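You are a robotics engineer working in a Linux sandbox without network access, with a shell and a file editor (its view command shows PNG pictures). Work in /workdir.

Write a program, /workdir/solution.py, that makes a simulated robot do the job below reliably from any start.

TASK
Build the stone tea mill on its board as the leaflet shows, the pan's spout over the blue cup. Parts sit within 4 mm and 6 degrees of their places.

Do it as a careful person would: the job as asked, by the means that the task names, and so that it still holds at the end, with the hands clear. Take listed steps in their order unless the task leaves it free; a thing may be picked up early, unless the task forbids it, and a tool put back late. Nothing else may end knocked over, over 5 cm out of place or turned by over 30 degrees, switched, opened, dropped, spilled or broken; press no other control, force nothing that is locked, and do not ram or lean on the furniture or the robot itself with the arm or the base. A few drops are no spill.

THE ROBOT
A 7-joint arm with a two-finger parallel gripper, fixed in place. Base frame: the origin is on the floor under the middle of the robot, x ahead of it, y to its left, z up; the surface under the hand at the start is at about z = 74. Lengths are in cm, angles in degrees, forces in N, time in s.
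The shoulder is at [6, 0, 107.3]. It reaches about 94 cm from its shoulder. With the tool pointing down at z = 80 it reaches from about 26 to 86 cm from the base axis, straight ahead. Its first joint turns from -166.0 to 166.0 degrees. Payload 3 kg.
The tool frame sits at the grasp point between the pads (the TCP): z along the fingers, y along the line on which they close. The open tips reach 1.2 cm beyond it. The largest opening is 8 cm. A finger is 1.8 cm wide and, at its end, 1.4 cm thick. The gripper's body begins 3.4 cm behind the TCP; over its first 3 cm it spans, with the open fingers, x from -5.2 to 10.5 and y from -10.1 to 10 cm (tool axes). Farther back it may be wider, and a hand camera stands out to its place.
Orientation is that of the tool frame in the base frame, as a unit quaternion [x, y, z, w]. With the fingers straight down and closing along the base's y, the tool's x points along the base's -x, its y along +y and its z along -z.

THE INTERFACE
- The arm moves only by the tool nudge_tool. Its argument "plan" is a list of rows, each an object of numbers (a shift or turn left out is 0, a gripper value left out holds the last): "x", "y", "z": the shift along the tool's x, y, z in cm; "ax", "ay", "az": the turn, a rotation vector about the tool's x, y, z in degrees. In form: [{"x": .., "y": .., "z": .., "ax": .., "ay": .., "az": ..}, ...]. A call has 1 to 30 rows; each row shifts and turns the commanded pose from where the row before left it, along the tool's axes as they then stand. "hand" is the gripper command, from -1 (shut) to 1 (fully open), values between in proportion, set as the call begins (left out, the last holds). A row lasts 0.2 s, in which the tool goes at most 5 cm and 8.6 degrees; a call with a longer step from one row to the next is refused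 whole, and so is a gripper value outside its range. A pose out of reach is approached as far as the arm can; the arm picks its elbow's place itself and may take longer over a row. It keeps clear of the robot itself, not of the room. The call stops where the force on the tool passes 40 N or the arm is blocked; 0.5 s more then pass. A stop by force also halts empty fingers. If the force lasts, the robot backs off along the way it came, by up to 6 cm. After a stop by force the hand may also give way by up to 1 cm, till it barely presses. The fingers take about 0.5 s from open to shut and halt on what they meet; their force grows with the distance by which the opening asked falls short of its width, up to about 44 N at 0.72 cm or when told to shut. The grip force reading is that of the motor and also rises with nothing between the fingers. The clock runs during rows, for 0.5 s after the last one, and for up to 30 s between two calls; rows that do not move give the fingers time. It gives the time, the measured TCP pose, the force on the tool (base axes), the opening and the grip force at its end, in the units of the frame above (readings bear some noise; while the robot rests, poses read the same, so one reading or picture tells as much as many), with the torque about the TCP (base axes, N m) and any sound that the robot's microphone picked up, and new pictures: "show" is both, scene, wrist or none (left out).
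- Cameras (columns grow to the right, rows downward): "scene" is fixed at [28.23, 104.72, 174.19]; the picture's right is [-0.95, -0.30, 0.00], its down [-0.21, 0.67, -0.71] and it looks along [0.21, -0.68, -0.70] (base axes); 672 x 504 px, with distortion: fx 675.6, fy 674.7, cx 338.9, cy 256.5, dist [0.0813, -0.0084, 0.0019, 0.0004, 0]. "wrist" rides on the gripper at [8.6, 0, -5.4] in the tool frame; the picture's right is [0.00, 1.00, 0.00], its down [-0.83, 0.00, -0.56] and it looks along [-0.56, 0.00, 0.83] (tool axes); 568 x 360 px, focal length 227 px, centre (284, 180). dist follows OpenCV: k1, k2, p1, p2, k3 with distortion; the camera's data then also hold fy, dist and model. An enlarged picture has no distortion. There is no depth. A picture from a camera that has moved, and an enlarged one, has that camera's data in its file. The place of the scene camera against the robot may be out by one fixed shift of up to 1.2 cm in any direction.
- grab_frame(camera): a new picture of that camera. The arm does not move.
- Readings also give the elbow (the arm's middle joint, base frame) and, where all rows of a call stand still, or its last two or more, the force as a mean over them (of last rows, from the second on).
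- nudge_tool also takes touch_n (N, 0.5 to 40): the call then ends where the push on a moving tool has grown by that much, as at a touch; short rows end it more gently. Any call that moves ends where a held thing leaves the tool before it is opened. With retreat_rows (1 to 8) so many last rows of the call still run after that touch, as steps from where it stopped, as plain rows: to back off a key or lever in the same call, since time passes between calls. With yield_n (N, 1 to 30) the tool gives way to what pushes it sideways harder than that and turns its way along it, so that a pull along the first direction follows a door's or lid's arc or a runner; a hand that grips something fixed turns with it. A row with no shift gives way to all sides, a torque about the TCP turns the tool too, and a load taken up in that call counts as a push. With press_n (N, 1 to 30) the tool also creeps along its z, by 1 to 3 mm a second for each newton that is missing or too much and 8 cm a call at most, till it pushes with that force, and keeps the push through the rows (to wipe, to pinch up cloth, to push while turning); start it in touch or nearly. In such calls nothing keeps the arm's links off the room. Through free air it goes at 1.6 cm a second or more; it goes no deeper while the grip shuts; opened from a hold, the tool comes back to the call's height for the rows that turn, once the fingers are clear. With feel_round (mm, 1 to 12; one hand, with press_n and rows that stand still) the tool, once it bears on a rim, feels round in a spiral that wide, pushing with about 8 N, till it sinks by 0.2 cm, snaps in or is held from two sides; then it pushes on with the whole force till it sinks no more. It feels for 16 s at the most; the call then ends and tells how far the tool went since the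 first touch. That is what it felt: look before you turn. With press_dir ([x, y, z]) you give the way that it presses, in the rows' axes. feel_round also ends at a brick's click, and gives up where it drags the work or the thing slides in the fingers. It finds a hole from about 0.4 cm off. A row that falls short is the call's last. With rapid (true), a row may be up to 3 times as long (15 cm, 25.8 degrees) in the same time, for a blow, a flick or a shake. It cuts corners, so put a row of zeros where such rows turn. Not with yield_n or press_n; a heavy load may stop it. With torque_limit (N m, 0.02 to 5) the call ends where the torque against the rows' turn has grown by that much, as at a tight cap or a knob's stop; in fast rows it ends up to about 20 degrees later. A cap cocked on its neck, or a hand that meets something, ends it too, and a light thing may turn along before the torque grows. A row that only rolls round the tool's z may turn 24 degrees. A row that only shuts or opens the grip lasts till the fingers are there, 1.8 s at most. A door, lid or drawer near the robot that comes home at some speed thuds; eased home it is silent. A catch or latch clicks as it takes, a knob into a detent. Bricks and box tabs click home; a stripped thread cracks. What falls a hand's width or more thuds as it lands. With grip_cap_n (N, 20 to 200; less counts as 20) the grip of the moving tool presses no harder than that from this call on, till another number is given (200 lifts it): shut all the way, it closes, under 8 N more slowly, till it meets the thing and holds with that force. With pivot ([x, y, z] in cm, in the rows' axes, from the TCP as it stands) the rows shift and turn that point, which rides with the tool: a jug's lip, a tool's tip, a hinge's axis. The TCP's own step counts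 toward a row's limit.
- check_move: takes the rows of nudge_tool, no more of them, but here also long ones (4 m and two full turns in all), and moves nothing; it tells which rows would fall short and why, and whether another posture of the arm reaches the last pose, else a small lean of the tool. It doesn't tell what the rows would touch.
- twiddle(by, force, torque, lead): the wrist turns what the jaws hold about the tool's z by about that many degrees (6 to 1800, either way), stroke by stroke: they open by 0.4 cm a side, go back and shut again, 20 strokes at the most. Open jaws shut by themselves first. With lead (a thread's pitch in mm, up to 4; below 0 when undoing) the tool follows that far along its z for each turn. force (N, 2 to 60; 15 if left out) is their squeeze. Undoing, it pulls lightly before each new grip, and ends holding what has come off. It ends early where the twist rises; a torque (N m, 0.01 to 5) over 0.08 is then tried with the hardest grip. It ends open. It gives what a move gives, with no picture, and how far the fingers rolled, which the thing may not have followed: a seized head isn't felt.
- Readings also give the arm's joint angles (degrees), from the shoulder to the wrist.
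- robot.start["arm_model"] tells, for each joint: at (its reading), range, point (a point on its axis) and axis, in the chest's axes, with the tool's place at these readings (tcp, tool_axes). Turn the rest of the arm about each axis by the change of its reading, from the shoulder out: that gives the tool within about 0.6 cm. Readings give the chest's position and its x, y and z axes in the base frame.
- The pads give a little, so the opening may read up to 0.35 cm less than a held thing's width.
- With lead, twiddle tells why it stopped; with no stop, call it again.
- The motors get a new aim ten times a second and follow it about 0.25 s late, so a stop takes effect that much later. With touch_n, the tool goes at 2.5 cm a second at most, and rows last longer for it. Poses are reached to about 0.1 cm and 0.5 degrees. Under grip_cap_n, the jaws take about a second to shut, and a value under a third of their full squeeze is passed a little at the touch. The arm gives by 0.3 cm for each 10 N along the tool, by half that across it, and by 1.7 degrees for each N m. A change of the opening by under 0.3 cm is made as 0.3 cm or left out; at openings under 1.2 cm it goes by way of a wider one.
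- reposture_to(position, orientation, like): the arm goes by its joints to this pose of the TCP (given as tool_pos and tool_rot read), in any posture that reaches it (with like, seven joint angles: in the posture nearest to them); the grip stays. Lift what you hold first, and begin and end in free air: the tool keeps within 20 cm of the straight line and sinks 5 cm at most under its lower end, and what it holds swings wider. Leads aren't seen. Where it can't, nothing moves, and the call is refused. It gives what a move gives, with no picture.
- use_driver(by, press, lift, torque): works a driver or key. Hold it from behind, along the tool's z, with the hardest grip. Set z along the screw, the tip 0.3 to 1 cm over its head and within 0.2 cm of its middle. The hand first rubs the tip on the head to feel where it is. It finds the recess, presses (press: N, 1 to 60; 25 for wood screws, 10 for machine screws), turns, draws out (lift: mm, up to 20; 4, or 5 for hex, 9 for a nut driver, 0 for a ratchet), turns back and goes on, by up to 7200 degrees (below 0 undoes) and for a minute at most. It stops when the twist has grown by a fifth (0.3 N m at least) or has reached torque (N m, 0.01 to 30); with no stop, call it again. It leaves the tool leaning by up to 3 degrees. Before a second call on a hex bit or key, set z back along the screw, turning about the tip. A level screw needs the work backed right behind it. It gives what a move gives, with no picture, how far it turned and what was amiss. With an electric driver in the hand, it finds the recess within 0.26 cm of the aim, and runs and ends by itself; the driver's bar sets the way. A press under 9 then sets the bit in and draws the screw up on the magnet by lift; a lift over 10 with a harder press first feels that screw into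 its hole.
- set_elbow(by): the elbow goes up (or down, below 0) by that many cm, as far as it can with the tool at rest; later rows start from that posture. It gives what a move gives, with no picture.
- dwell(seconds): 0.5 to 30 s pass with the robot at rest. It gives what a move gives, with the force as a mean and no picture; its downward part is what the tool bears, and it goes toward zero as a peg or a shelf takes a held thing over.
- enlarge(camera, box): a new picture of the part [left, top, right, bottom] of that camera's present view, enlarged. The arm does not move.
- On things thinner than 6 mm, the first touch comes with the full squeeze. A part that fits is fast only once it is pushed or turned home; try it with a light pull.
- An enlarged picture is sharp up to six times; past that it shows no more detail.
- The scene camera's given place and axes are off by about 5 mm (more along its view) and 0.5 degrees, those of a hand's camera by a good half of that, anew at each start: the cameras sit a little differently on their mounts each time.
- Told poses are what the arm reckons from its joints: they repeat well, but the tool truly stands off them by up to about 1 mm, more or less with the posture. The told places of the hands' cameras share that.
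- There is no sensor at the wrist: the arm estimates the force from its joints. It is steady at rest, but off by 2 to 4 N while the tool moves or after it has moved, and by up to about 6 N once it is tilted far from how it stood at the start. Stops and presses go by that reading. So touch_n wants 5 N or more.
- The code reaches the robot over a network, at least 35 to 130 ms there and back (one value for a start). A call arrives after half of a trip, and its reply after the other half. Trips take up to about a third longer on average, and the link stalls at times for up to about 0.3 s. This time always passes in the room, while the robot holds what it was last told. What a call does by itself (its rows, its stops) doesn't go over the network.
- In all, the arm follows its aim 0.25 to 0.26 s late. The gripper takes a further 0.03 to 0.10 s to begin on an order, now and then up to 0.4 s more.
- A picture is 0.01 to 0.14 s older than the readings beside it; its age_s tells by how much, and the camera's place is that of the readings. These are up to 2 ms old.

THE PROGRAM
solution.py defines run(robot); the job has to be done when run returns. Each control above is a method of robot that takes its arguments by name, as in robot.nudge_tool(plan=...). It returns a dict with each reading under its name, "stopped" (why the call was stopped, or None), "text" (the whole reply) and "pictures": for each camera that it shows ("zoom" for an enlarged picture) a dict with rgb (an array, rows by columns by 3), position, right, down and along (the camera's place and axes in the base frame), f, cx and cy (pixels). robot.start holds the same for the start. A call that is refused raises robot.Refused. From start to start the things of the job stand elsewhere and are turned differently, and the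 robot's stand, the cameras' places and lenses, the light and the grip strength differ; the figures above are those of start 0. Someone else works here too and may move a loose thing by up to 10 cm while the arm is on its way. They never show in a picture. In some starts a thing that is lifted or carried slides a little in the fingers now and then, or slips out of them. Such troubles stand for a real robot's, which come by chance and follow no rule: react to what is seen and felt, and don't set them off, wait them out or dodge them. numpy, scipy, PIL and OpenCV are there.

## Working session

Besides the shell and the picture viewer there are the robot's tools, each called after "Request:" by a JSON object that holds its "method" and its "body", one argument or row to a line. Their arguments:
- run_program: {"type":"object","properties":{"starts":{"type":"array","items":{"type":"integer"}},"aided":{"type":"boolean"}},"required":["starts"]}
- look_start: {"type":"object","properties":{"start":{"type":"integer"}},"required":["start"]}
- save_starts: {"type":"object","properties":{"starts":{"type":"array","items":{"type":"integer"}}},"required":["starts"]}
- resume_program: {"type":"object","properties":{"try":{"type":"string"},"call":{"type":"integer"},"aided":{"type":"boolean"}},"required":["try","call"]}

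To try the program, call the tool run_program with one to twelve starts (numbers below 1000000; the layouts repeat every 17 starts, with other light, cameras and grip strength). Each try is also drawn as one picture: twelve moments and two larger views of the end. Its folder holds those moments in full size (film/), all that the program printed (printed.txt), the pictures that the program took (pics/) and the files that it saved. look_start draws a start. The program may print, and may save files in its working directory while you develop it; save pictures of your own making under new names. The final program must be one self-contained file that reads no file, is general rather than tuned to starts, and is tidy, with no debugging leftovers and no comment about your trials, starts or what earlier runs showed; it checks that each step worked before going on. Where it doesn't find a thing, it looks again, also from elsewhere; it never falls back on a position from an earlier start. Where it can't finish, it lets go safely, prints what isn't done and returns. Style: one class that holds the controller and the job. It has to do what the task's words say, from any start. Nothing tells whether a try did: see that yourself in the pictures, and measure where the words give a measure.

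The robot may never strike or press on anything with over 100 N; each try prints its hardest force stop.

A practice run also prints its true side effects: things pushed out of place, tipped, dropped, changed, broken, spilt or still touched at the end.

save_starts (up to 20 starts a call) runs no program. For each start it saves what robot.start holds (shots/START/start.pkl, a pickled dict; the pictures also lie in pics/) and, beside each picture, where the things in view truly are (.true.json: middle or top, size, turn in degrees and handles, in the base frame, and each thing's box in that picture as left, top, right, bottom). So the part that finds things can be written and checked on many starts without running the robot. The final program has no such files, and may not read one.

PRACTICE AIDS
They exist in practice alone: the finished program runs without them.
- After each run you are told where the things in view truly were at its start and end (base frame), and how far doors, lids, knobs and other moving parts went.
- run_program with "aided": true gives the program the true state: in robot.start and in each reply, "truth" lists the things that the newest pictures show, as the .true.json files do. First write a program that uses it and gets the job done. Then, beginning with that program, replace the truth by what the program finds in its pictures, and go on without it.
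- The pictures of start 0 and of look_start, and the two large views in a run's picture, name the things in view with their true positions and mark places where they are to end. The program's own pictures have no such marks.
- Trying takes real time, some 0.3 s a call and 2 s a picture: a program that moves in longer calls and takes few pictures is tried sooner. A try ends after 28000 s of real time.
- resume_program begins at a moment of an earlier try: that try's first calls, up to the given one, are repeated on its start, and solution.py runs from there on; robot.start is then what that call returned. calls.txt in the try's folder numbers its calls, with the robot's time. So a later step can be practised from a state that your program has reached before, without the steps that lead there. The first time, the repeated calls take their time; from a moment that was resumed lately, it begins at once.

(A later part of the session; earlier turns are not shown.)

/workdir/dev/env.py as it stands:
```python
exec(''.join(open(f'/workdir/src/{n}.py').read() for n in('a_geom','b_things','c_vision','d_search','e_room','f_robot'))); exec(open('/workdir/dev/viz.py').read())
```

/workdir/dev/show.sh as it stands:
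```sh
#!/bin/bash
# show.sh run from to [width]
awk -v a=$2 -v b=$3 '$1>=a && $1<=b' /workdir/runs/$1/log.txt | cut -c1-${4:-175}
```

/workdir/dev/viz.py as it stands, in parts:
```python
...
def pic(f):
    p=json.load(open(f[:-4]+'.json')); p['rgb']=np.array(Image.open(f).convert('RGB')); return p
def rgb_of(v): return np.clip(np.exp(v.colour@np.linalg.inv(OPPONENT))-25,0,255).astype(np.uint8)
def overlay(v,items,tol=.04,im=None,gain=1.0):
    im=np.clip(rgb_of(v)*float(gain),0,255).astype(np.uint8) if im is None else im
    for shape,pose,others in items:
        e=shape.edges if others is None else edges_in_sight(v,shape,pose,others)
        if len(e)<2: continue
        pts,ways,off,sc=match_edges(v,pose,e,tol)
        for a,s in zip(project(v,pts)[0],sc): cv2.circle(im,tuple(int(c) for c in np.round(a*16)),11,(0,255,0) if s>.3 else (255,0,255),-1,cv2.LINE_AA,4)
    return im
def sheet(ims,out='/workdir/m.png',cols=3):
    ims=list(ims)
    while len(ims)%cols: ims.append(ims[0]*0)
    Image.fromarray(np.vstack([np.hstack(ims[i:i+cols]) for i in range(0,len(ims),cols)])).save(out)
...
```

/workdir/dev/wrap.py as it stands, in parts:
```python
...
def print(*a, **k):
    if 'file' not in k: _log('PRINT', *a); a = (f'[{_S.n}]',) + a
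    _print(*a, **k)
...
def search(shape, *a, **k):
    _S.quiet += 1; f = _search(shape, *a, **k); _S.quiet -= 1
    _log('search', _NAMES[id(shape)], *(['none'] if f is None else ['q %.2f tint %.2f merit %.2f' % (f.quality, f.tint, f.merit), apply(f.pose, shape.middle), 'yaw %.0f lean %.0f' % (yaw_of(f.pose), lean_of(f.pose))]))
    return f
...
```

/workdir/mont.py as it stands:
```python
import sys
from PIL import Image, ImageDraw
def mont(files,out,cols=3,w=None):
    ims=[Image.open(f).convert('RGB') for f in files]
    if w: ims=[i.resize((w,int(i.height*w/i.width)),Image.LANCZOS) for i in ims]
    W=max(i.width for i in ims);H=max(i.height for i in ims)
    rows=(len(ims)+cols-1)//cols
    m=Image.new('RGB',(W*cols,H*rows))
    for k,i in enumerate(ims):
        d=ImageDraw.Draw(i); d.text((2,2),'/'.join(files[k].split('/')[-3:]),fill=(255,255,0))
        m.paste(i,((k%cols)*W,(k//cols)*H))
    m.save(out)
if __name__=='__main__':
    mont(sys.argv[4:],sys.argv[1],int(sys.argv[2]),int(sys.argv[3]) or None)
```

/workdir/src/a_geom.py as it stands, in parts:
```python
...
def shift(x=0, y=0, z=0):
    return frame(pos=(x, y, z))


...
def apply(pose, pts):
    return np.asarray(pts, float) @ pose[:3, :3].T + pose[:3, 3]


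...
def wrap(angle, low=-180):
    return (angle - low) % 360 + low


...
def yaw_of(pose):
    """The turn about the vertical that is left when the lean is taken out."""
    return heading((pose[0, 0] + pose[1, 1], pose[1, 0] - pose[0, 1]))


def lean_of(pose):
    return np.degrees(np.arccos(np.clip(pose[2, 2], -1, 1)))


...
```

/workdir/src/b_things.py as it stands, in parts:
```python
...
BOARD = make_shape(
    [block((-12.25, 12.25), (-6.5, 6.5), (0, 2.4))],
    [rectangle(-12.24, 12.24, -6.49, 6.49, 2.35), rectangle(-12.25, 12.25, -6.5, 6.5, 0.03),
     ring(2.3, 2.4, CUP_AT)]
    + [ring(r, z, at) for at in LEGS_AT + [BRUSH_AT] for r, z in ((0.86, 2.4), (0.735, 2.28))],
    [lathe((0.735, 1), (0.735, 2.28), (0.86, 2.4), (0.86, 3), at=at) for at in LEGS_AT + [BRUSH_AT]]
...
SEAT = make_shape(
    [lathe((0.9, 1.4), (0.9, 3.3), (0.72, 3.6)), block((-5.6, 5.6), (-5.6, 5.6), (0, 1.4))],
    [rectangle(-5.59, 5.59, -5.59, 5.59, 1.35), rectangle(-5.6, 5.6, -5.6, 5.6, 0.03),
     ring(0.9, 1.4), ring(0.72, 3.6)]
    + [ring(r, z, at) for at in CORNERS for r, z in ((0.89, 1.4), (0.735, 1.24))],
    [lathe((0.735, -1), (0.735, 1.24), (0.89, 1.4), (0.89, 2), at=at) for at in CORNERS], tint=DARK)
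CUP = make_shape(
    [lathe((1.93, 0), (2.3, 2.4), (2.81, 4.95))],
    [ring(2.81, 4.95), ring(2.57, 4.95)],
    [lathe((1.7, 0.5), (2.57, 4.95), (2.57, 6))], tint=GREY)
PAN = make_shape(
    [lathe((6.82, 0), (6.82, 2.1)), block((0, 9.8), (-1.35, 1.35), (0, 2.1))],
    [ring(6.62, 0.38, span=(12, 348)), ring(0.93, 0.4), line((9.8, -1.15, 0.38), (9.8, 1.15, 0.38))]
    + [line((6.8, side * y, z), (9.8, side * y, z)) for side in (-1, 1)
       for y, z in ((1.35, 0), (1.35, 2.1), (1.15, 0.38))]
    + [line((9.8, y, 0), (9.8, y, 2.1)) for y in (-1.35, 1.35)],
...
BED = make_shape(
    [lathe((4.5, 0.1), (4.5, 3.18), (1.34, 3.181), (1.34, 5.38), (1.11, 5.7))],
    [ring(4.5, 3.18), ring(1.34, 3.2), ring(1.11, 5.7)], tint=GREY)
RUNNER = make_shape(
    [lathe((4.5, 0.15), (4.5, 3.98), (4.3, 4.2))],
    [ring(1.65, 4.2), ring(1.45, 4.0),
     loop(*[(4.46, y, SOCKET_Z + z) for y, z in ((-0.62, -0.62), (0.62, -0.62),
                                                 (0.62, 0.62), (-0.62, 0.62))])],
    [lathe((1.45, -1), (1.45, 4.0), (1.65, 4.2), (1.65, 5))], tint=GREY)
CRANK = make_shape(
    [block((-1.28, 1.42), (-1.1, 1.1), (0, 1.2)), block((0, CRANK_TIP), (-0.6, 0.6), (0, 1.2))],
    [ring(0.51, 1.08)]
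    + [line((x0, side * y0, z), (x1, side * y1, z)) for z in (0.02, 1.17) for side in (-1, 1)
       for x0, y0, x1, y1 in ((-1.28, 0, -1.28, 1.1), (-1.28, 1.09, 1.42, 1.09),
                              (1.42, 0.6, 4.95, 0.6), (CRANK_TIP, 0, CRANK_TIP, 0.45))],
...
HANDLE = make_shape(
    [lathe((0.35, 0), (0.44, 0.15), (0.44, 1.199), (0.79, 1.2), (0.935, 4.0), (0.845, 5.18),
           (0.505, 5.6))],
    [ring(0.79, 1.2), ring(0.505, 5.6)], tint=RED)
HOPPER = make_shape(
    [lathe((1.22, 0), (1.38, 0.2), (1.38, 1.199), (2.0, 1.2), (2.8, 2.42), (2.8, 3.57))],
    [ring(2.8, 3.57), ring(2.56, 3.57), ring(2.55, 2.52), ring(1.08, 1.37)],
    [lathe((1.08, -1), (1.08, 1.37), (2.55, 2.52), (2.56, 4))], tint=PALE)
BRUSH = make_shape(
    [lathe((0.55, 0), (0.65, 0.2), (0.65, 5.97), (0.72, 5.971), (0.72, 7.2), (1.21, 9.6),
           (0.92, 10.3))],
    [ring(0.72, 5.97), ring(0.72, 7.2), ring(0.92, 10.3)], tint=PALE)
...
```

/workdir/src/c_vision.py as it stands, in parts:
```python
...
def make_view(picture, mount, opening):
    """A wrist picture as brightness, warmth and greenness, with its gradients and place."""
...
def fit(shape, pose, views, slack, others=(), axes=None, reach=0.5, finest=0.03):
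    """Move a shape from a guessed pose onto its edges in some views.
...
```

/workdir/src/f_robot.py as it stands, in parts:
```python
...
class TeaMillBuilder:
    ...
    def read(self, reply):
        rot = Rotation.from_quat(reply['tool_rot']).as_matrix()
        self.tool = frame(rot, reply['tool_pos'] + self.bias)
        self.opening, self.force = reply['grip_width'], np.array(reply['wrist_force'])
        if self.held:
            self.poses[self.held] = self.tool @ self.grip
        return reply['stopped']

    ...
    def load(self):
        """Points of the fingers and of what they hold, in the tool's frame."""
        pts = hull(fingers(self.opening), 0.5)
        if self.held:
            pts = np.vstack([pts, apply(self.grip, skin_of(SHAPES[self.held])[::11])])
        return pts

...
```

```bash
cd /workdir && python - <<'E'
import glob,pickle,numpy as np
exec(open('/workdir/dev/env.py').read())
Q={}
for r in sorted(glob.glob('runs/01[456]_*/log.txt')):
    import re
    mode=None;k=0
    for l in open(r):
        if re.search(r' place ',l): mode=l.split('place ')[1].split(' t=')[0]
        if re.search(r' pick ',l): mode=None
        m=re.search(r'fit (\w+) q ([\d.]+) n (\d+) moved \[(.*?)\]',l)
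        if not m: continue
        v=np.array(m[4].split(),float); Q.setdefault(m[1],[]).append((float(m[2]),int(m[3])))
        if mode and float(m[2])>.2 and (np.linalg.norm(v[:3])>.2 or np.linalg.norm(v[3:])>2): print(r[5:-8],mode,l.strip()[:150])
for k,v in Q.items():
    v=np.array(v); v=v[v[:,0]>.2]; print(k,len(v),'q',np.percentile(v[:,0],[0,5,50]),'n',np.percentile(v[:,1],[0,5,50]))
E
```

```text
014_start0 cup 214   fit CUP q 0.81 n 251 moved [-0.02 -0.08 -0.67  0.46 -0.04 -0.  ] | vs truth [-0.13 -0.01  0.11] tilt 0
014_start0 pan 237   fit PAN q 0.65 n 166 moved [ 0.    0.05 -0.   -0.12 -0.01 -2.09] | vs truth [-0.05  0.01  0.02] yaw -0.9 tilt 0
014_start0 crank arm 327   fit CRANK q 0.84 n 80 moved [-0.02 -0.01 -0.12 -0.12 -2.16  0.2 ] | vs truth [-0.14  0.02  0.21] yaw 0.6 tilt 2
014_start0 hopper 365   fit RUNNER q 0.63 n 206 moved [ 0.18 -0.09 -0.   -0.   -0.    0.18] | vs truth [-0.19 -0.02  0.16] yaw -0.5 tilt 0
015_start1 seat 182   fit BOARD q 0.55 n 217 moved [ 0.22  0.07 -0.   -0.    0.   -0.41] | vs truth [ 0.09 -0.01 -0.36] yaw -0.2 tilt 0
015_start1 cup 206   fit BOARD q 0.64 n 219 moved [-0.23  0.14  0.04 -0.   -0.    0.33] | vs truth [-0.14  0.13 -0.32] yaw 0.1 tilt 0
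015_start1 pan 254   fit PAN q 0.67 n 168 moved [ 0.14  0.04  0.52  0.55 -1.44  1.4 ] | vs truth [-0.11  0.   -0.31] yaw -0.1 tilt 2
015_start2 crank arm 337   fit CRANK q 0.79 n 80 moved [ 0.02 -0.14 -0.19  2.27 -0.    0.19] | vs truth [ 0.07 -0.02  0.4 ] yaw 0.4 tilt 2
015_start4 pan 237   fit SEAT q 0.63 n 370 moved [ 0.07 -0.2  -0.   -0.   -0.    0.08] | vs truth [ 0.07 -0.1  -0.13] yaw 90.1 tilt 0
015_start4 crank arm 315   fit CRANK q 0.73 n 102 moved [ 0.01  0.    0.1  -0.14 -3.91 -0.32] | vs truth [-0.14 -0.1  -0.16] yaw -0.4 tilt 4
015_start4 crank arm 320   fit CRANK q 0.81 n 60 moved [-0.02 -0.09 -0.16  1.55 -1.25  0.47] | vs truth [ 0.02  0.05 -0.09] yaw -0.3 tilt 2
015_start7 leg 4 160   fit BOARD q 0.50 n 319 moved [-0.3  -0.03 -0.03 -0.   -0.    0.01] | vs truth [-0.27 -0.06  0.92] yaw -0.1 tilt 0
015_start7 seat 183   fit BOARD q 0.43 n 194 moved [ 0.29  0.11  0.01  0.   -0.   -0.07] | vs truth [0.02 0.05 0.93] yaw -0.2 tilt 0
015_start7 cup 207   fit BOARD q 0.52 n 215 moved [ 0.01 -0.2  -0.03 -0.    0.    0.09] | vs truth [ 0.03 -0.16  0.89] yaw -0.1 tilt 0
015_start7 pan 231   fit SEAT q 0.59 n 443 moved [ 0.03  0.21  0.01 -0.    0.    0.1 ] | vs truth [0.08 0.06 0.85] yaw -0.2 tilt 0
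015_start8 pan 240   fit SEAT q 0.49 n 400 moved [ 0.16 -0.13  0.04 -0.    0.   -0.43] | vs truth [ 0.01 -0.06 -0.27] yaw -0.3 tilt 0
016_start15 crank arm 314   fit CRANK q 0.82 n 80 moved [ 0.01 -0.07 -0.17  1.43 -1.51 -0.22] | vs truth [0.01 0.09 0.02] yaw -0.6 tilt 2
016_start3 crank arm 308   fit CRANK q 0.51 n 25 moved [ 0.26  0.    0.25 -0.05  1.23  0.04] | vs truth [-31.1   -3.52  18.94] yaw -117.3 tilt 0
016_start3 crank arm 317   fit CRANK q 0.23 n 80 moved [-0.17 -0.14 -0.26  0.54 -0.52 -0.18] | vs truth [-38.97  -3.01  14.69] yaw -117.9 tilt 0
016_start5 cup 207   fit CUP q 0.54 n 273 moved [ 0.16  0.04 -0.15  0.37 -1.79 -0.18] | vs truth [-0.1   0.02  0.04] tilt 1
016_start5 crank arm 326   fit CRANK q 0.86 n 54 moved [ 0.07  0.13 -0.17  1.21 -0.76 -0.34] | vs truth [0.05 0.13 0.03] yaw -0.4 tilt 2
016_start5 crank handle 342   fit CRANK q 0.70 n 90 moved [-0.23 -0.07 -0.01  0.   -0.    0.49] | vs truth [-0.18  0.05  0.03] yaw 0.1 tilt 2
016_start8 pan 231   fit PAN q 0.44 n 184 moved [ 0.01 -0.03  0.31 -0.99 -1.19 -0.12] | vs truth [-0.1   0.04 -0.46] yaw 1.7 tilt 1
016_start8 pan 232   fit SEAT q 0.58 n 376 moved [ 0.22 -0.02 -0.01 -0.   -0.   -0.6 ] | vs truth [ 0.02 -0.08 -0.1 ] yaw 0.1 tilt 0
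016_start8 pan 235   fit PAN q 0.43 n 185 moved [ 0.16  0.01 -0.12  0.56  0.    0.89] | vs truth [-0.17 -0.02 -0.34] yaw 1.0 tilt 2
016_start8 crank arm 331   fit CRANK q 0.78 n 81 moved [-0.08 -0.18 -0.09  1.05 -1.13  0.24] | vs truth [-0.05 -0.12  0.05] yaw -0.1 tilt 2
LEG 435 q [0.45 0.53 0.66] n [165. 169. 187.]
BOARD 94 q [0.41  0.466 0.52 ] n [152.  185.9 288. ]
SEAT 106 q [0.44  0.492 0.58 ] n [353.   368.25 439.5 ]
CUP 88 q [0.46 0.51 0.62] n [250.  251.  272.5]
PAN 99 q [0.43  0.479 0.62 ] n [100.  106.9 164. ]
BED 97 q [0.53 0.57 0.66] n [215. 220. 229.]
RUNNER 136 q [0.55 0.6  0.7 ] n [152.  155.  197.5]
CRANK 54 q [0.23  0.6   0.775] n [25.   71.05 98.  ]
HANDLE 49 q [0.68  0.714 0.78 ] n [ 77.  89. 101.]
HOPPER 39 q [0.6   0.618 0.71 ] n [308.  308.9 320. ]
BRUSH 35 q [0.51  0.537 0.66 ] n [130.  137.7 153. ]
```

```bash
cd /workdir && dev/show.sh 016_start8 224 241 150; cat > dev/ev.py <<'E'
# ev.py run n1 n2 ... : overlays of fits
import sys
exec(open('/workdir/dev/env.py').read())
run='/workdir/runs/'+sys.argv[1]; EV=pickle.load(open(run+'/events.pkl','rb'))
OP={e[1]:e[2] for e in EV if e[0]=='view'}
def view_n(n,mount):
    f=[x for x in glob.glob(f'{run}/pics/{n:03d}_*.png') if 'scene' not in x][0]; return make_view(pic(f),mount,OP[n])
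ims=[]
for n in map(int,sys.argv[2:]):
    e=[e for e in EV if e[0]=='fit' and e[1]==n][-1]; v=view_n(e[5][-1],e[7])
    im=overlay(v,[(globals()[e[2]],e[4],[(globals()[s],p) for s,p in e[6]])]); ims.append(cv2.resize(im,(568,360)))
sheet(ims,cols=min(len(ims),2))
E
ls runs/016_start8/pics | sed -n '150,156p'; python dev/ev.py 016_start8 228 231 235 240
```

```text
224   nudge 1 {'hand': -1.0, 'grip_cap_n': 200} pos [20.11 74.14 75.91] F [-0.1  0.5  0.8] T [ 0.09 -0.13  0.04] w 0.31 43.3 
225   fit PAN q 0.56 n 184 moved [-0.25  0.08  0.12 -0.27 -0.25  1.19] | vs truth [-0.22 -0.22 -0.19] yaw 1.5 tilt 0
227   fit PAN q 0.58 n 184 moved [-0.01  0.02 -0.    0.29 -0.09  0.  ] | vs truth [-0.2  -0.24 -0.21] yaw 1.4 tilt 0
227  place pan t=334 polar [ 79.  75.  79. 125.  -0.  -0.]
229   TRUTH-MOVED copper pan [15.7 48.  89.2] tilt 0 believed [22.9  69.26 77.89]
231   fit PAN q 0.44 n 184 moved [ 0.01 -0.03  0.31 -0.99 -1.19 -0.12] | vs truth [-0.1   0.04 -0.46] yaw 1.7 tilt 1
232   fit SEAT q 0.58 n 376 moved [ 0.22 -0.02 -0.01 -0.   -0.   -0.6 ] | vs truth [ 0.02 -0.08 -0.1 ] yaw 0.1 tilt 0
235   fit PAN q 0.43 n 185 moved [ 0.16  0.01 -0.12  0.56  0.    0.89] | vs truth [-0.17 -0.02 -0.34] yaw 1.0 tilt 2
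236   nudge 4 {'touch_n': 6} pos [33.24 47.19 88.42] F [ 0.7  0.7 -2. ] T [-0.09 -0.04  0.  ] w 0.31 43.0 
237   nudge 11 {'touch_n': 6} pos [33.21 47.21 85.85] F [-0.5 -1.   0.6] T [0.21 0.   0.12] w 0.31 43.1 
238   nudge 1 {'hand': -0.55, 'grip_cap_n': 200} pos [33.17 47.23 85.72] F [-0.4 -0.8 -1.5] T [ 0.05 -0.1   0.02] w 1.81 0.0 
240   fit PAN q 0.43 n 222 moved [ 0.01  0.03 -0.03  0.16  0.2  -0.94] | vs truth [-0.12 -0.   -0.18] yaw -0.9 tilt 0
240  pick bed stone t=355 polar [60. 54. 89. 27. -1.  1.]
241   nudge 1 {'hand': 0.15, 'grip_cap_n': 200} pos [33.17 47.16 89.26] F [-0.4  0.1  1.3] T [-0.13 -0.04  0.05] w 4.61 0.1 
187_zoom.png
192_zoom.json
192_zoom.png
197_zoom.json
197_zoom.png
200_wrist.json
200_wrist.pngTraceback (most recent call last):
  File "/workdir/dev/ev.py", line 10, in <module>
    e=[e for e in EV if e[0]=='fit' and e[1]==n][-1]; v=view_n(e[5][-1],e[7])
      ~~~~~~~~~~~~~~~~~~~~~~~~~~~~~~~~~~~~~~~~~~^^^^
IndexError: list index out of range
```

```bash
cd /workdir && python dev/ev.py 016_start8 227 231 235 240
```

```text
Traceback (most recent call last):
  File "/workdir/dev/ev.py", line 10, in <module>
    e=[e for e in EV if e[0]=='fit' and e[1]==n][-1]; v=view_n(e[5][-1],e[7])
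                                                        ~~~~~~^^^^^^^^^^^^^^^
  File "/workdir/dev/ev.py", line 7, in view_n
    f=[x for x in glob.glob(f'{run}/pics/{n:03d}_*.png') if 'scene' not in x][0]; return make_view(pic(f),mount,OP[n])
      ~~~~~~~~~~~~~~~~~~~~~~~~~~~~~~~~~~~~~~~~~~~~~~~~~~~~~~~~~~~~~~~~~~~~~~~^^^
IndexError: list index out of range
```

View /workdir/m.png

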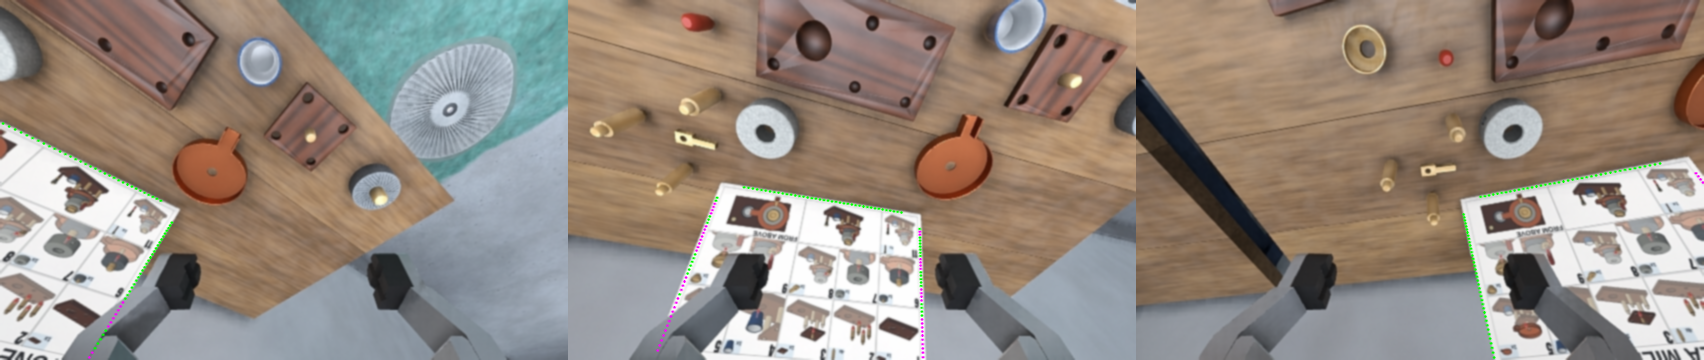

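```bash
cd /workdir && ls runs/016_start8/pics/*.png | wc -l; python dev/mont.py m.png 5 400 $(for s in $(seq 0 16); do ls shots/$s/pics/*scene.png; done)
```

```text
157
python3.13: can't open file '/workdir/dev/mont.py': [Errno 2] No such file or directory
```

View /workdir/m.png

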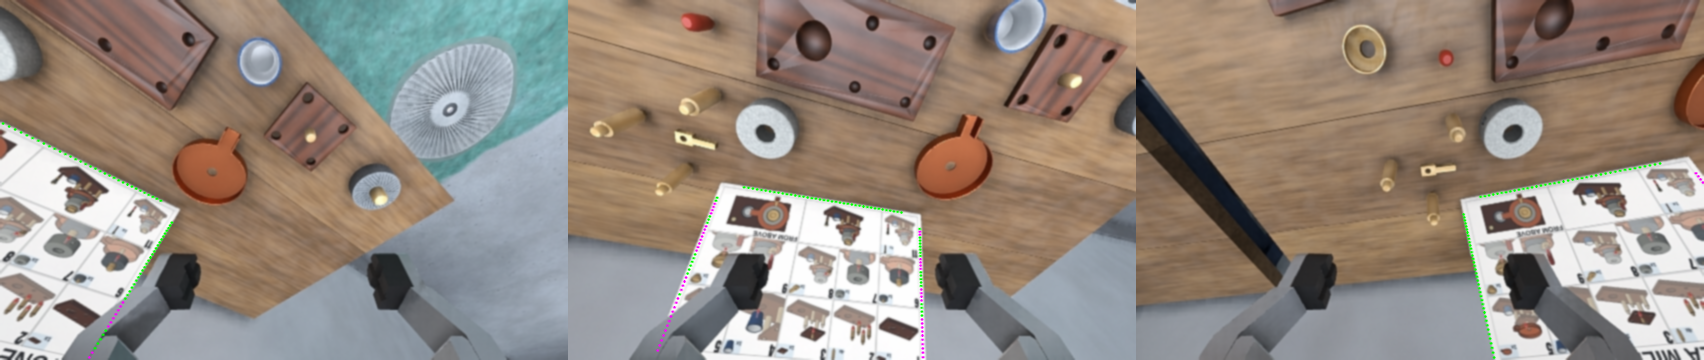

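```bash
cd /workdir && find . -name "mont.py"; M=$(find . -name mont.py | head -1); python $M m.png 5 400 $(for s in $(seq 0 16); do ls shots/$s/pics/*scene.png; done); ls runs/016_start8/pics/*.png | xargs -n1 basename | sed -n '1,4p;88,100p' | tr '\n' ' '; sed -n '1,8p' runs/016_start8/calls.txt
```

```text
./mont.py
000_scene.png 000_wrist.png 003_wrist.png 004_zoom.png 229_zoom.png 234_zoom.png 235_zoom.png 238_zoom.png 243_zoom.png 248_zoom.png 251_wrist.png 253_wrist.png 255_wrist.png 259_wrist.png 260_zoom.png 264_wrist.png 269_zoom.png 1 0.1 s check_move
2 4.5 s nudge_tool
3 4.6 s grab_frame
4 4.7 s enlarge
5 4.8 s enlarge
6 4.9 s check_move
7 7.3 s nudge_tool
8 7.4 s grab_frame
```

View /workdir/m.png

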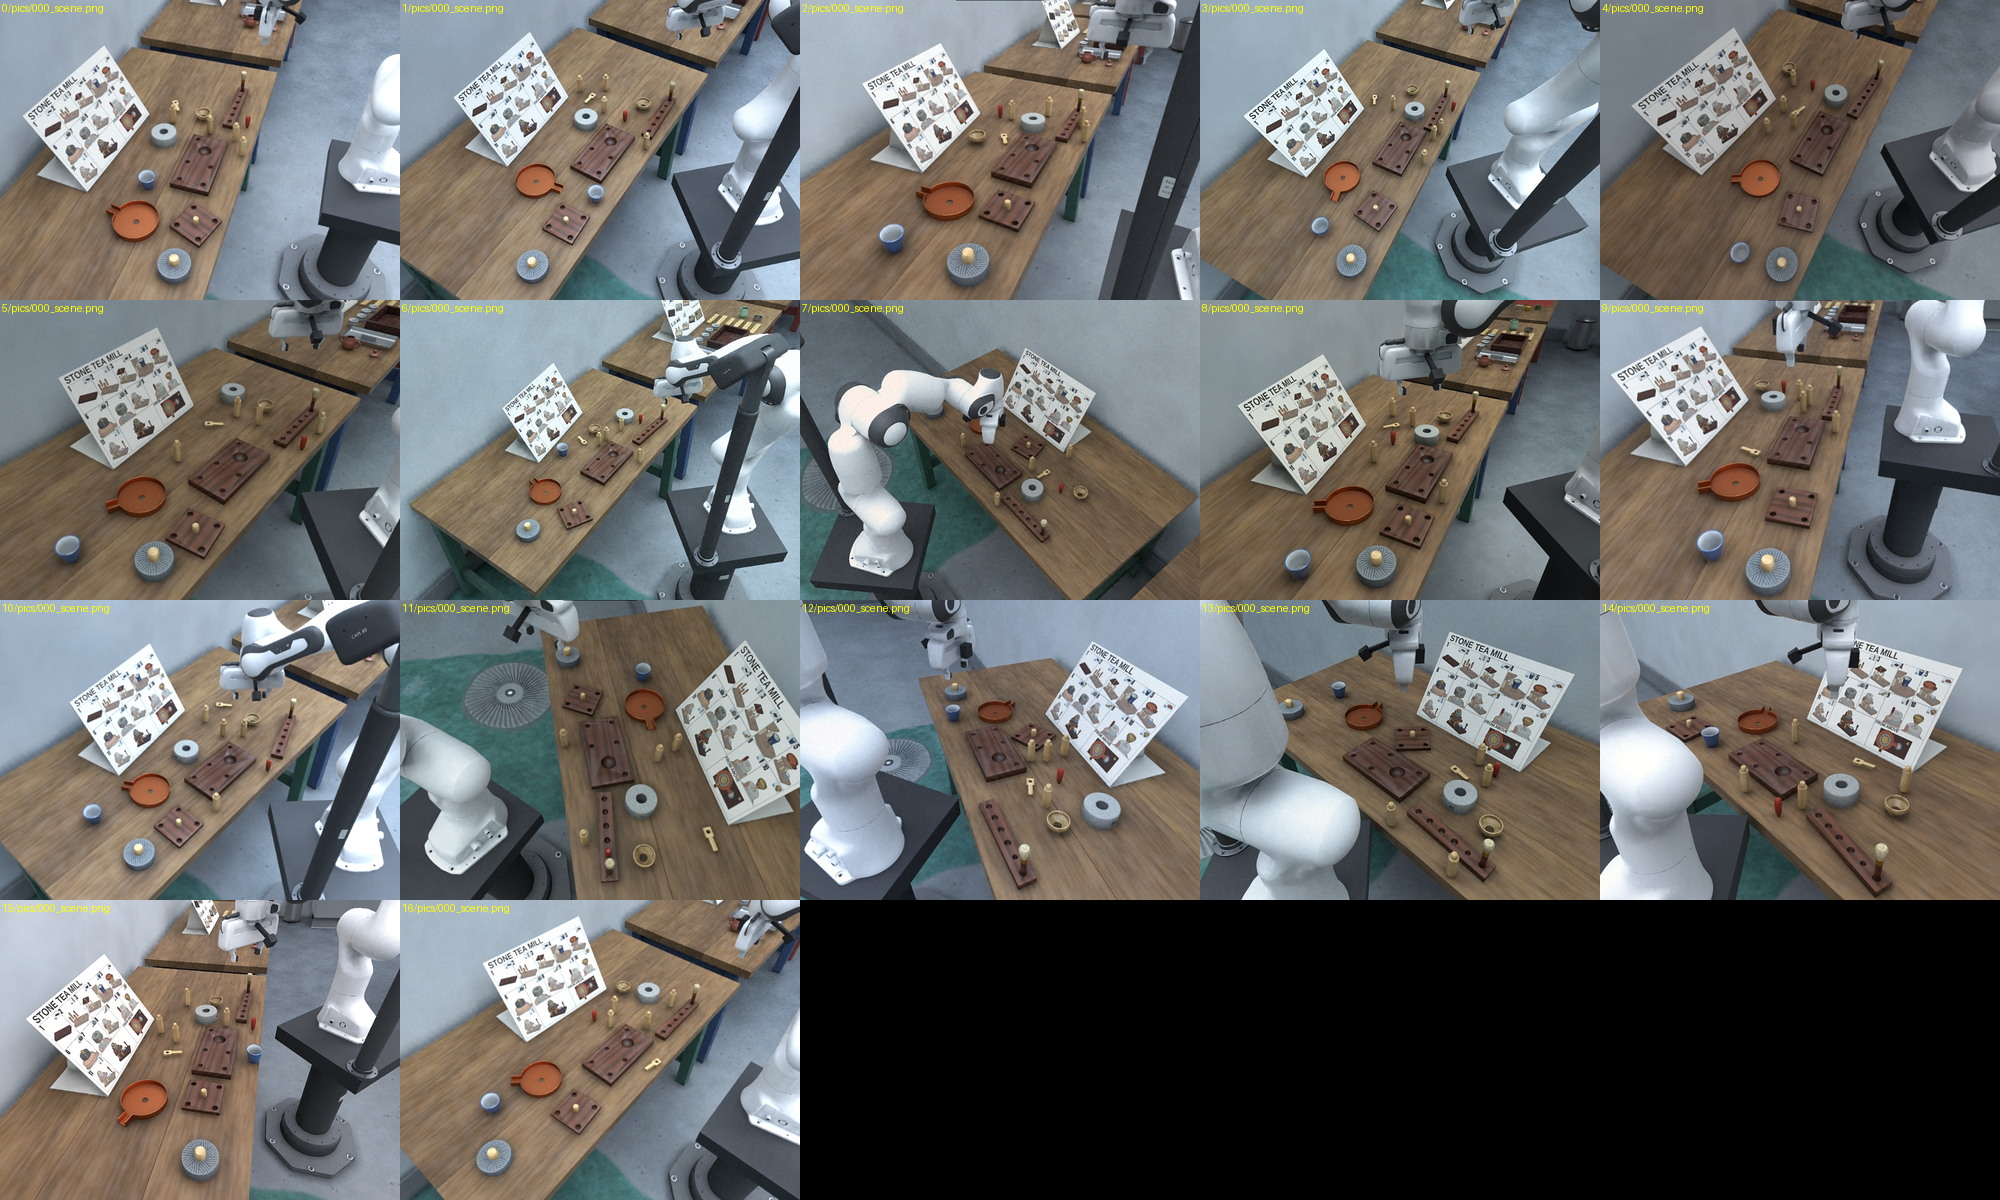

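```bash
cd /workdir && cat > dev/ev.py <<'E'
# ev.py run n1 n2 ... : overlays of fits
import sys
exec(open('/workdir/dev/env.py').read())
class Run:
    def __init__(s,name):
        s.dir='/workdir/runs/'+name; s.ev=pickle.load(open(s.dir+'/events.pkl','rb'))
        vs=[e for e in s.ev if e[0]=='view']
        fs=sorted((f for f in glob.glob(s.dir+'/pics/*.png') if 'scene' not in f and '/000_' not in f),key=lambda f:int(f.split('/')[-1].split('_')[0]))
        s.files={e[1]:(f,e[2]) for e,f in zip(vs,fs[-len(vs):])}
    def view(s,n,mount):
        f,o=s.files[n]; v=make_view(pic(f),mount,o); v.n=n; return v
    def fits(s): return [e for e in s.ev if e[0]=='fit']
if __name__=='__main__' and len(sys.argv)>2 and sys.argv[0].endswith('ev.py'):
    R=Run(sys.argv[1]); ims=[]
    for n in map(int,sys.argv[2:]):
        e=[e for e in R.fits() if e[1]==n][-1]; v=R.view(e[5][-1],e[7])
        im=overlay(v,[(globals()[e[2]],e[4],[(globals()[s],p) for s,p in e[6]])]); ims.append(cv2.resize(im,(568,360)))
    sheet(ims,cols=min(len(ims),2))
E
python dev/ev.py 016_start8 227 231 235 240
```

```text
(no output)
```

View /workdir/m.png

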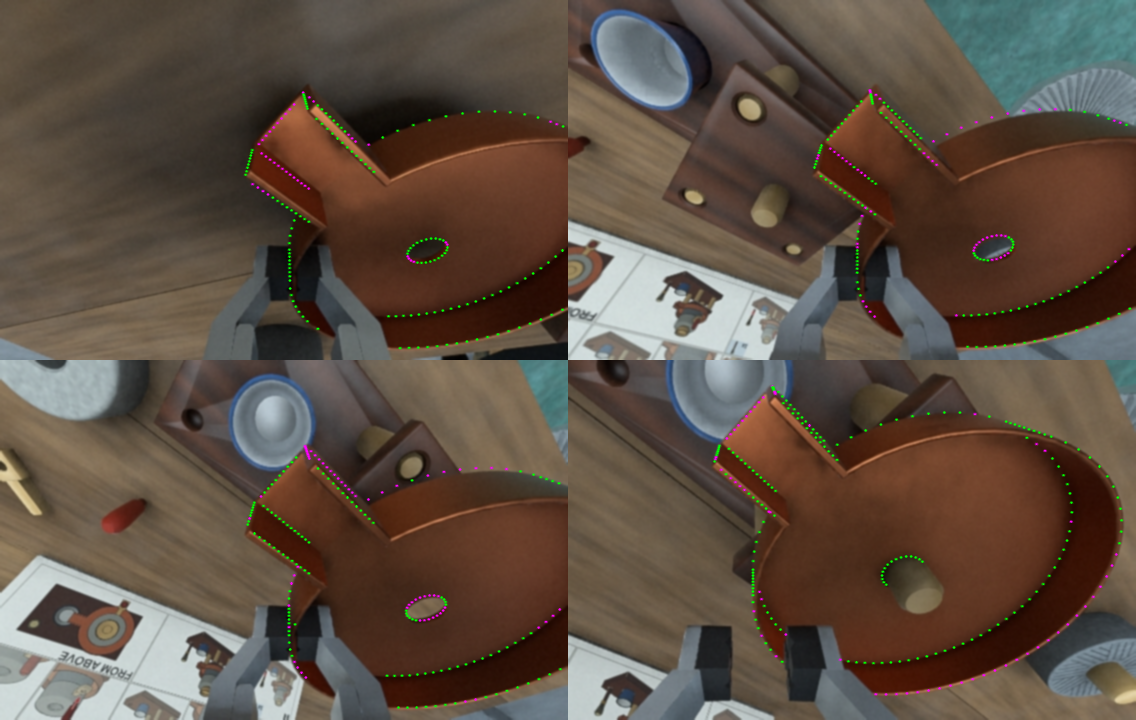

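```bash
cd /workdir && cat > dev/t7.py <<'E'
exec(open('/workdir/dev/ev.py').read())
ims=[]
for name in ('014_start0','016_start15','016_start5'):
    R=Run(name)
    F=[e for e in R.fits() if e[2]=='PAN']
    for e in (F[3],F[5]):
        v=R.view(e[5][-1],e[7]); ims.append(cv2.resize(np.clip(rgb_of(v)*1.5,0,255).astype(np.uint8),(852,540),interpolation=cv2.INTER_CUBIC))
sheet(ims,cols=2)
E
python dev/t7.py
```

```text
(no output)
```

View /workdir/m.png

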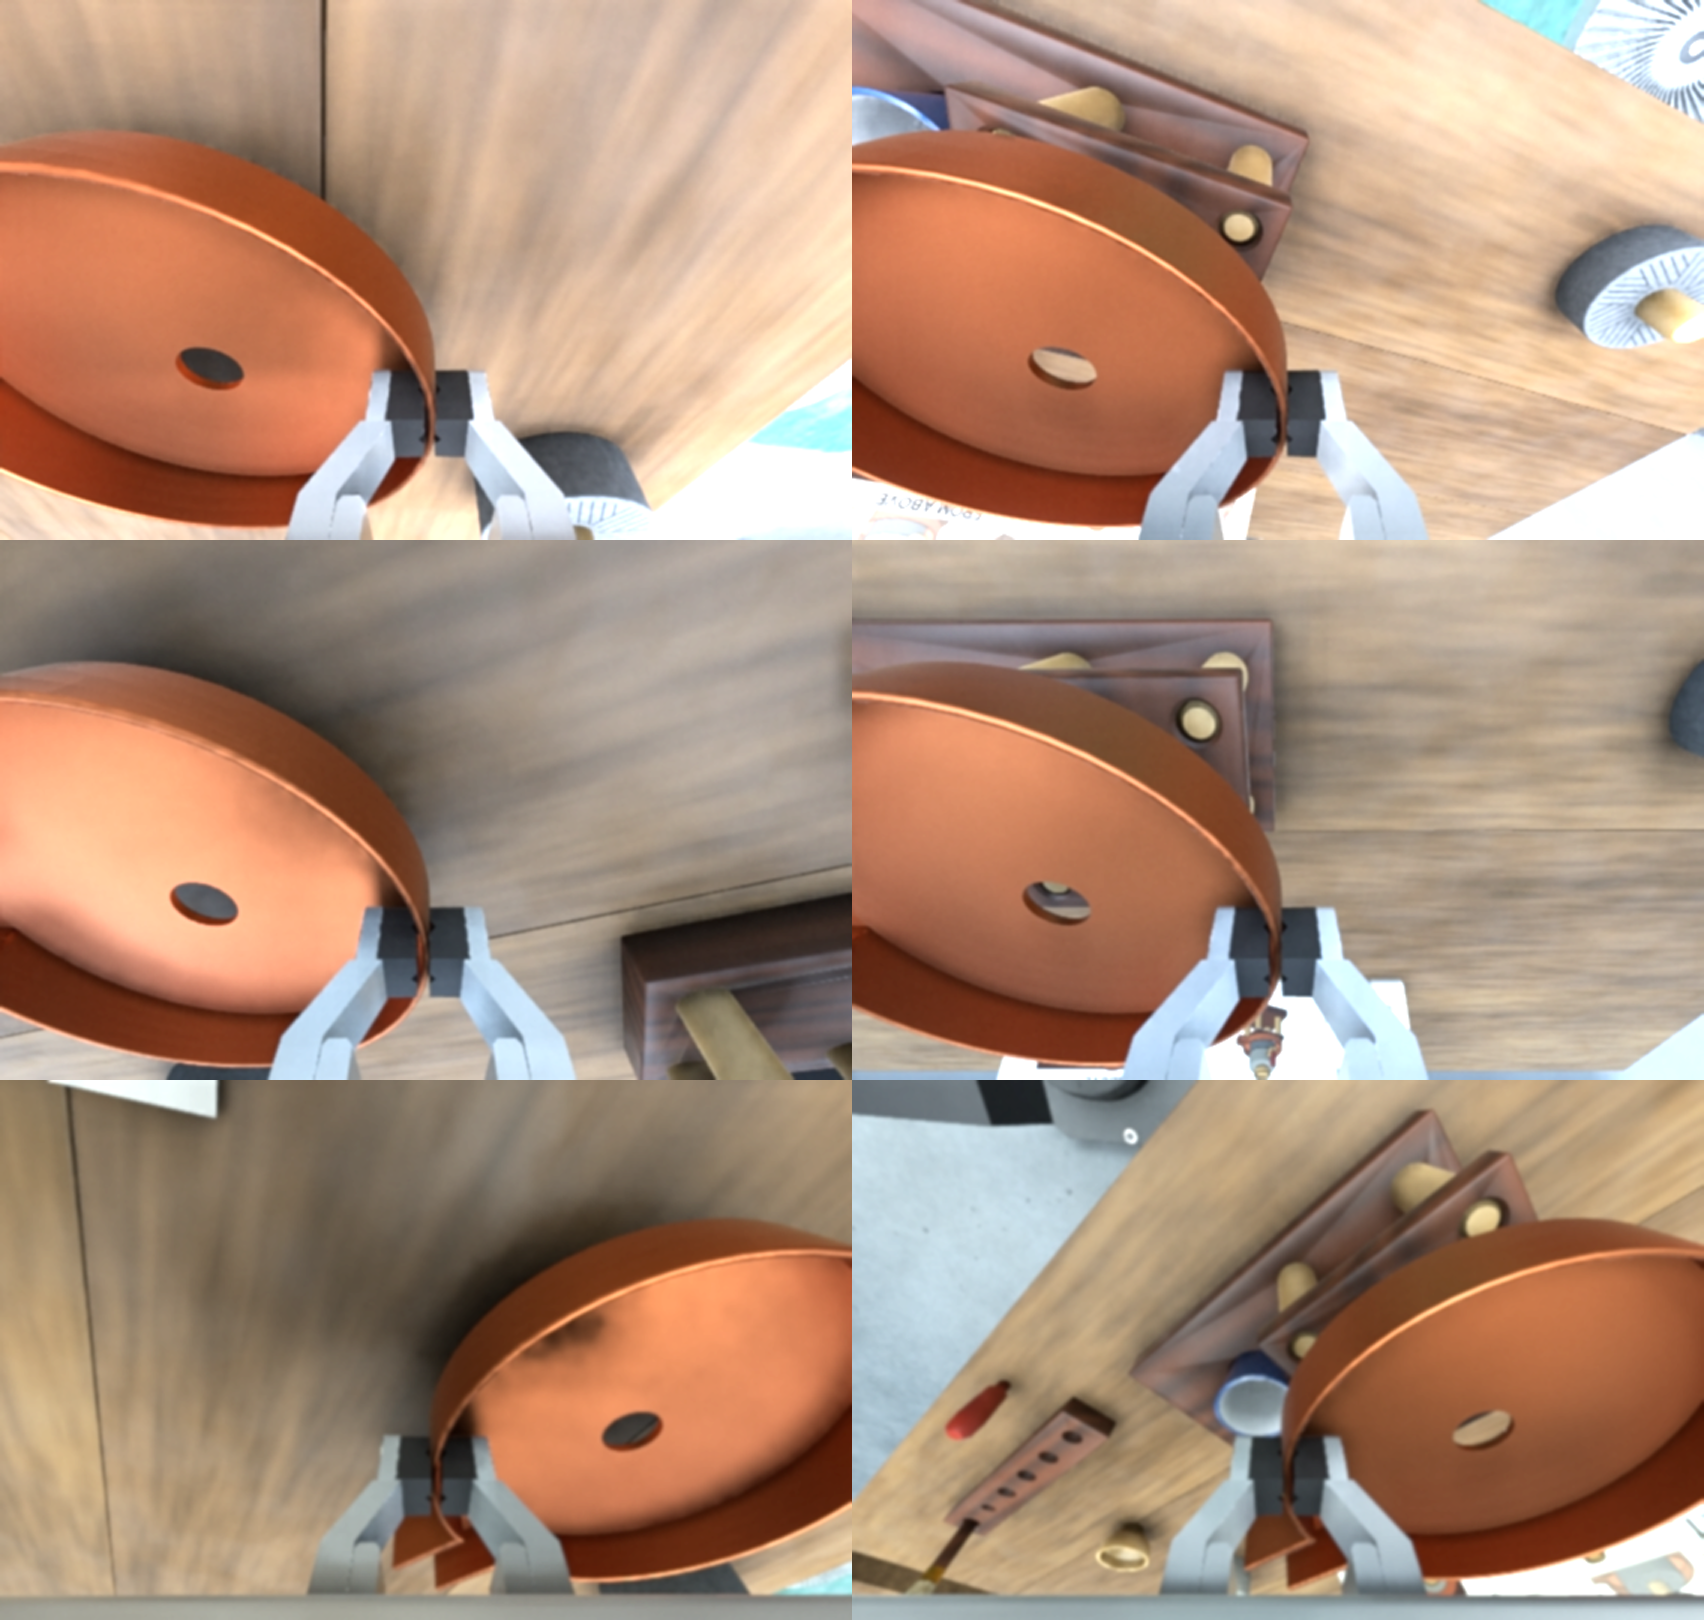

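```bash
cd /workdir && cat > dev/reg.py <<'E'
exec(open('/workdir/dev/ev.py').read())
import re
def cases(name):
    R=Run(name); L=[l for l in open(R.dir+'/log.txt') if re.match(r'\s*\d+\s+fit ',l)]; F=R.fits(); assert len(L)==len(F)
    out=[]
    for l,e in zip(L,F):
        m=re.search(r'q ([\d.]+).*vs truth \[(.*?)\](?: yaw (\S+))? tilt (\d+)',l)
        if not m or float(m[1])<.3: continue
        err=np.array(m[2].split(),float)
        if np.linalg.norm(err)>1: continue
        out.append(Record(R=R,e=e,shape=e[2],true=apply(e[4],globals()[e[2]].middle)-err,err=err,tilt=int(m[4]),yaw=None if m[3] is None else yaw_of(e[4])-float(m[3])))
    b=np.median([c.err for c in out],0)
    for c in out: c.true=c.true+b
    return out
GOOD=['014_start0','016_start11','016_start14','016_start15','016_start16','016_start3','016_start5','016_start8']
def evaluate(C,shape=None,noise=0.,verbose=False,**kw):
    E=[];rng=np.random.default_rng(0)
    for c in C:
        e=c.e; sh=shape or globals()[c.shape]; v=c.R.view(e[5][-1],e[7])
        p=shift(*rng.normal(0,noise,3)*(1,1,.5))@e[3]
        f=fit(sh,p,[v],e[8],[(globals()[s],q) for s,q in e[6]],e[9],**{'reach':.4 if e[9] is not None else .6,**kw})
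        d=apply(f.pose,sh.middle)-c.true
        E.append([*d,lean_of(f.pose)-c.tilt,f.quality,0 if c.yaw is None else wrap(yaw_of(f.pose)-c.yaw+45,0)%90-45])
        if verbose and np.linalg.norm(d)>.2: print(c.R.dir[-12:],e[1],np.round(E[-1],2))
    E=np.array(E); h=np.hypot(E[:,0],E[:,1])
    return 'n %d  xy rms %.3f max %.2f  z mean %.3f rms %.3f max %.2f  lean rms %.2f yaw rms %.2f q mean %.2f min %.2f'%(len(E),np.sqrt((h**2).mean()),h.max(),E[:,2].mean(),E[:,2].std(),abs(E[:,2]).max(),np.sqrt((E[:,3]**2).mean()),np.sqrt((E[:,5]**2).mean()),E[:,4].mean(),E[:,4].min())
E
cat > dev/t8.py <<'E'
exec(open('/workdir/dev/reg.py').read())
C=[c for g in GOOD for c in cases(g)]
for n in 'LEG BOARD SEAT CUP PAN BED RUNNER CRANK HANDLE HOPPER BRUSH'.split():
    t=time.time(); cs=[c for c in C if c.shape==n][:70]; print(n.ljust(7),evaluate(cs,noise=.1),'%.2f s'%((time.time()-t)/len(cs)))
E
python dev/t8.py
```

```text
LEG     n 70  xy rms 0.070 max 0.14  z mean -0.003 rms 0.042 max 0.13  lean rms 0.30 yaw rms 0.00 q mean 0.70 min 0.45 0.04 s
BOARD   n 50  xy rms 0.061 max 0.11  z mean -0.028 rms 0.036 max 0.12  lean rms 0.01 yaw rms 0.28 q mean 0.52 min 0.44 0.04 s
SEAT    n 60  xy rms 0.068 max 0.14  z mean -0.013 rms 0.039 max 0.13  lean rms 0.26 yaw rms 0.33 q mean 0.59 min 0.44 0.05 s
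CUP     n 49  xy rms 0.076 max 0.17  z mean 0.056 rms 0.049 max 0.16  lean rms 0.60 yaw rms 0.00 q mean 0.61 min 0.43 0.04 s
PAN     n 56  xy rms 0.105 max 0.22  z mean -0.093 rms 0.081 max 0.45  lean rms 0.41 yaw rms 0.91 q mean 0.61 min 0.38 0.03 s
BED     n 56  xy rms 0.051 max 0.10  z mean 0.004 rms 0.043 max 0.12  lean rms 0.33 yaw rms 0.00 q mean 0.68 min 0.53 0.04 s
RUNNER  n 70  xy rms 0.085 max 0.18  z mean 0.074 rms 0.043 max 0.15  lean rms 0.29 yaw rms 11.50 q mean 0.70 min 0.55 0.04 s
CRANK   n 36  xy rms 0.104 max 0.23  z mean 0.032 rms 0.051 max 0.15  lean rms 0.56 yaw rms 0.41 q mean 0.77 min 0.63 0.03 s
HANDLE  n 35  xy rms 0.063 max 0.12  z mean -0.000 rms 0.045 max 0.10  lean rms 0.54 yaw rms 0.00 q mean 0.79 min 0.68 0.03 s
HOPPER  n 28  xy rms 0.052 max 0.09  z mean -0.027 rms 0.031 max 0.09  lean rms 0.27 yaw rms 0.00 q mean 0.72 min 0.60 0.05 s
BRUSH   n 28  xy rms 0.104 max 0.18  z mean 0.070 rms 0.057 max 0.18  lean rms 0.87 yaw rms 0.00 q mean 0.66 min 0.48 0.03 s
```

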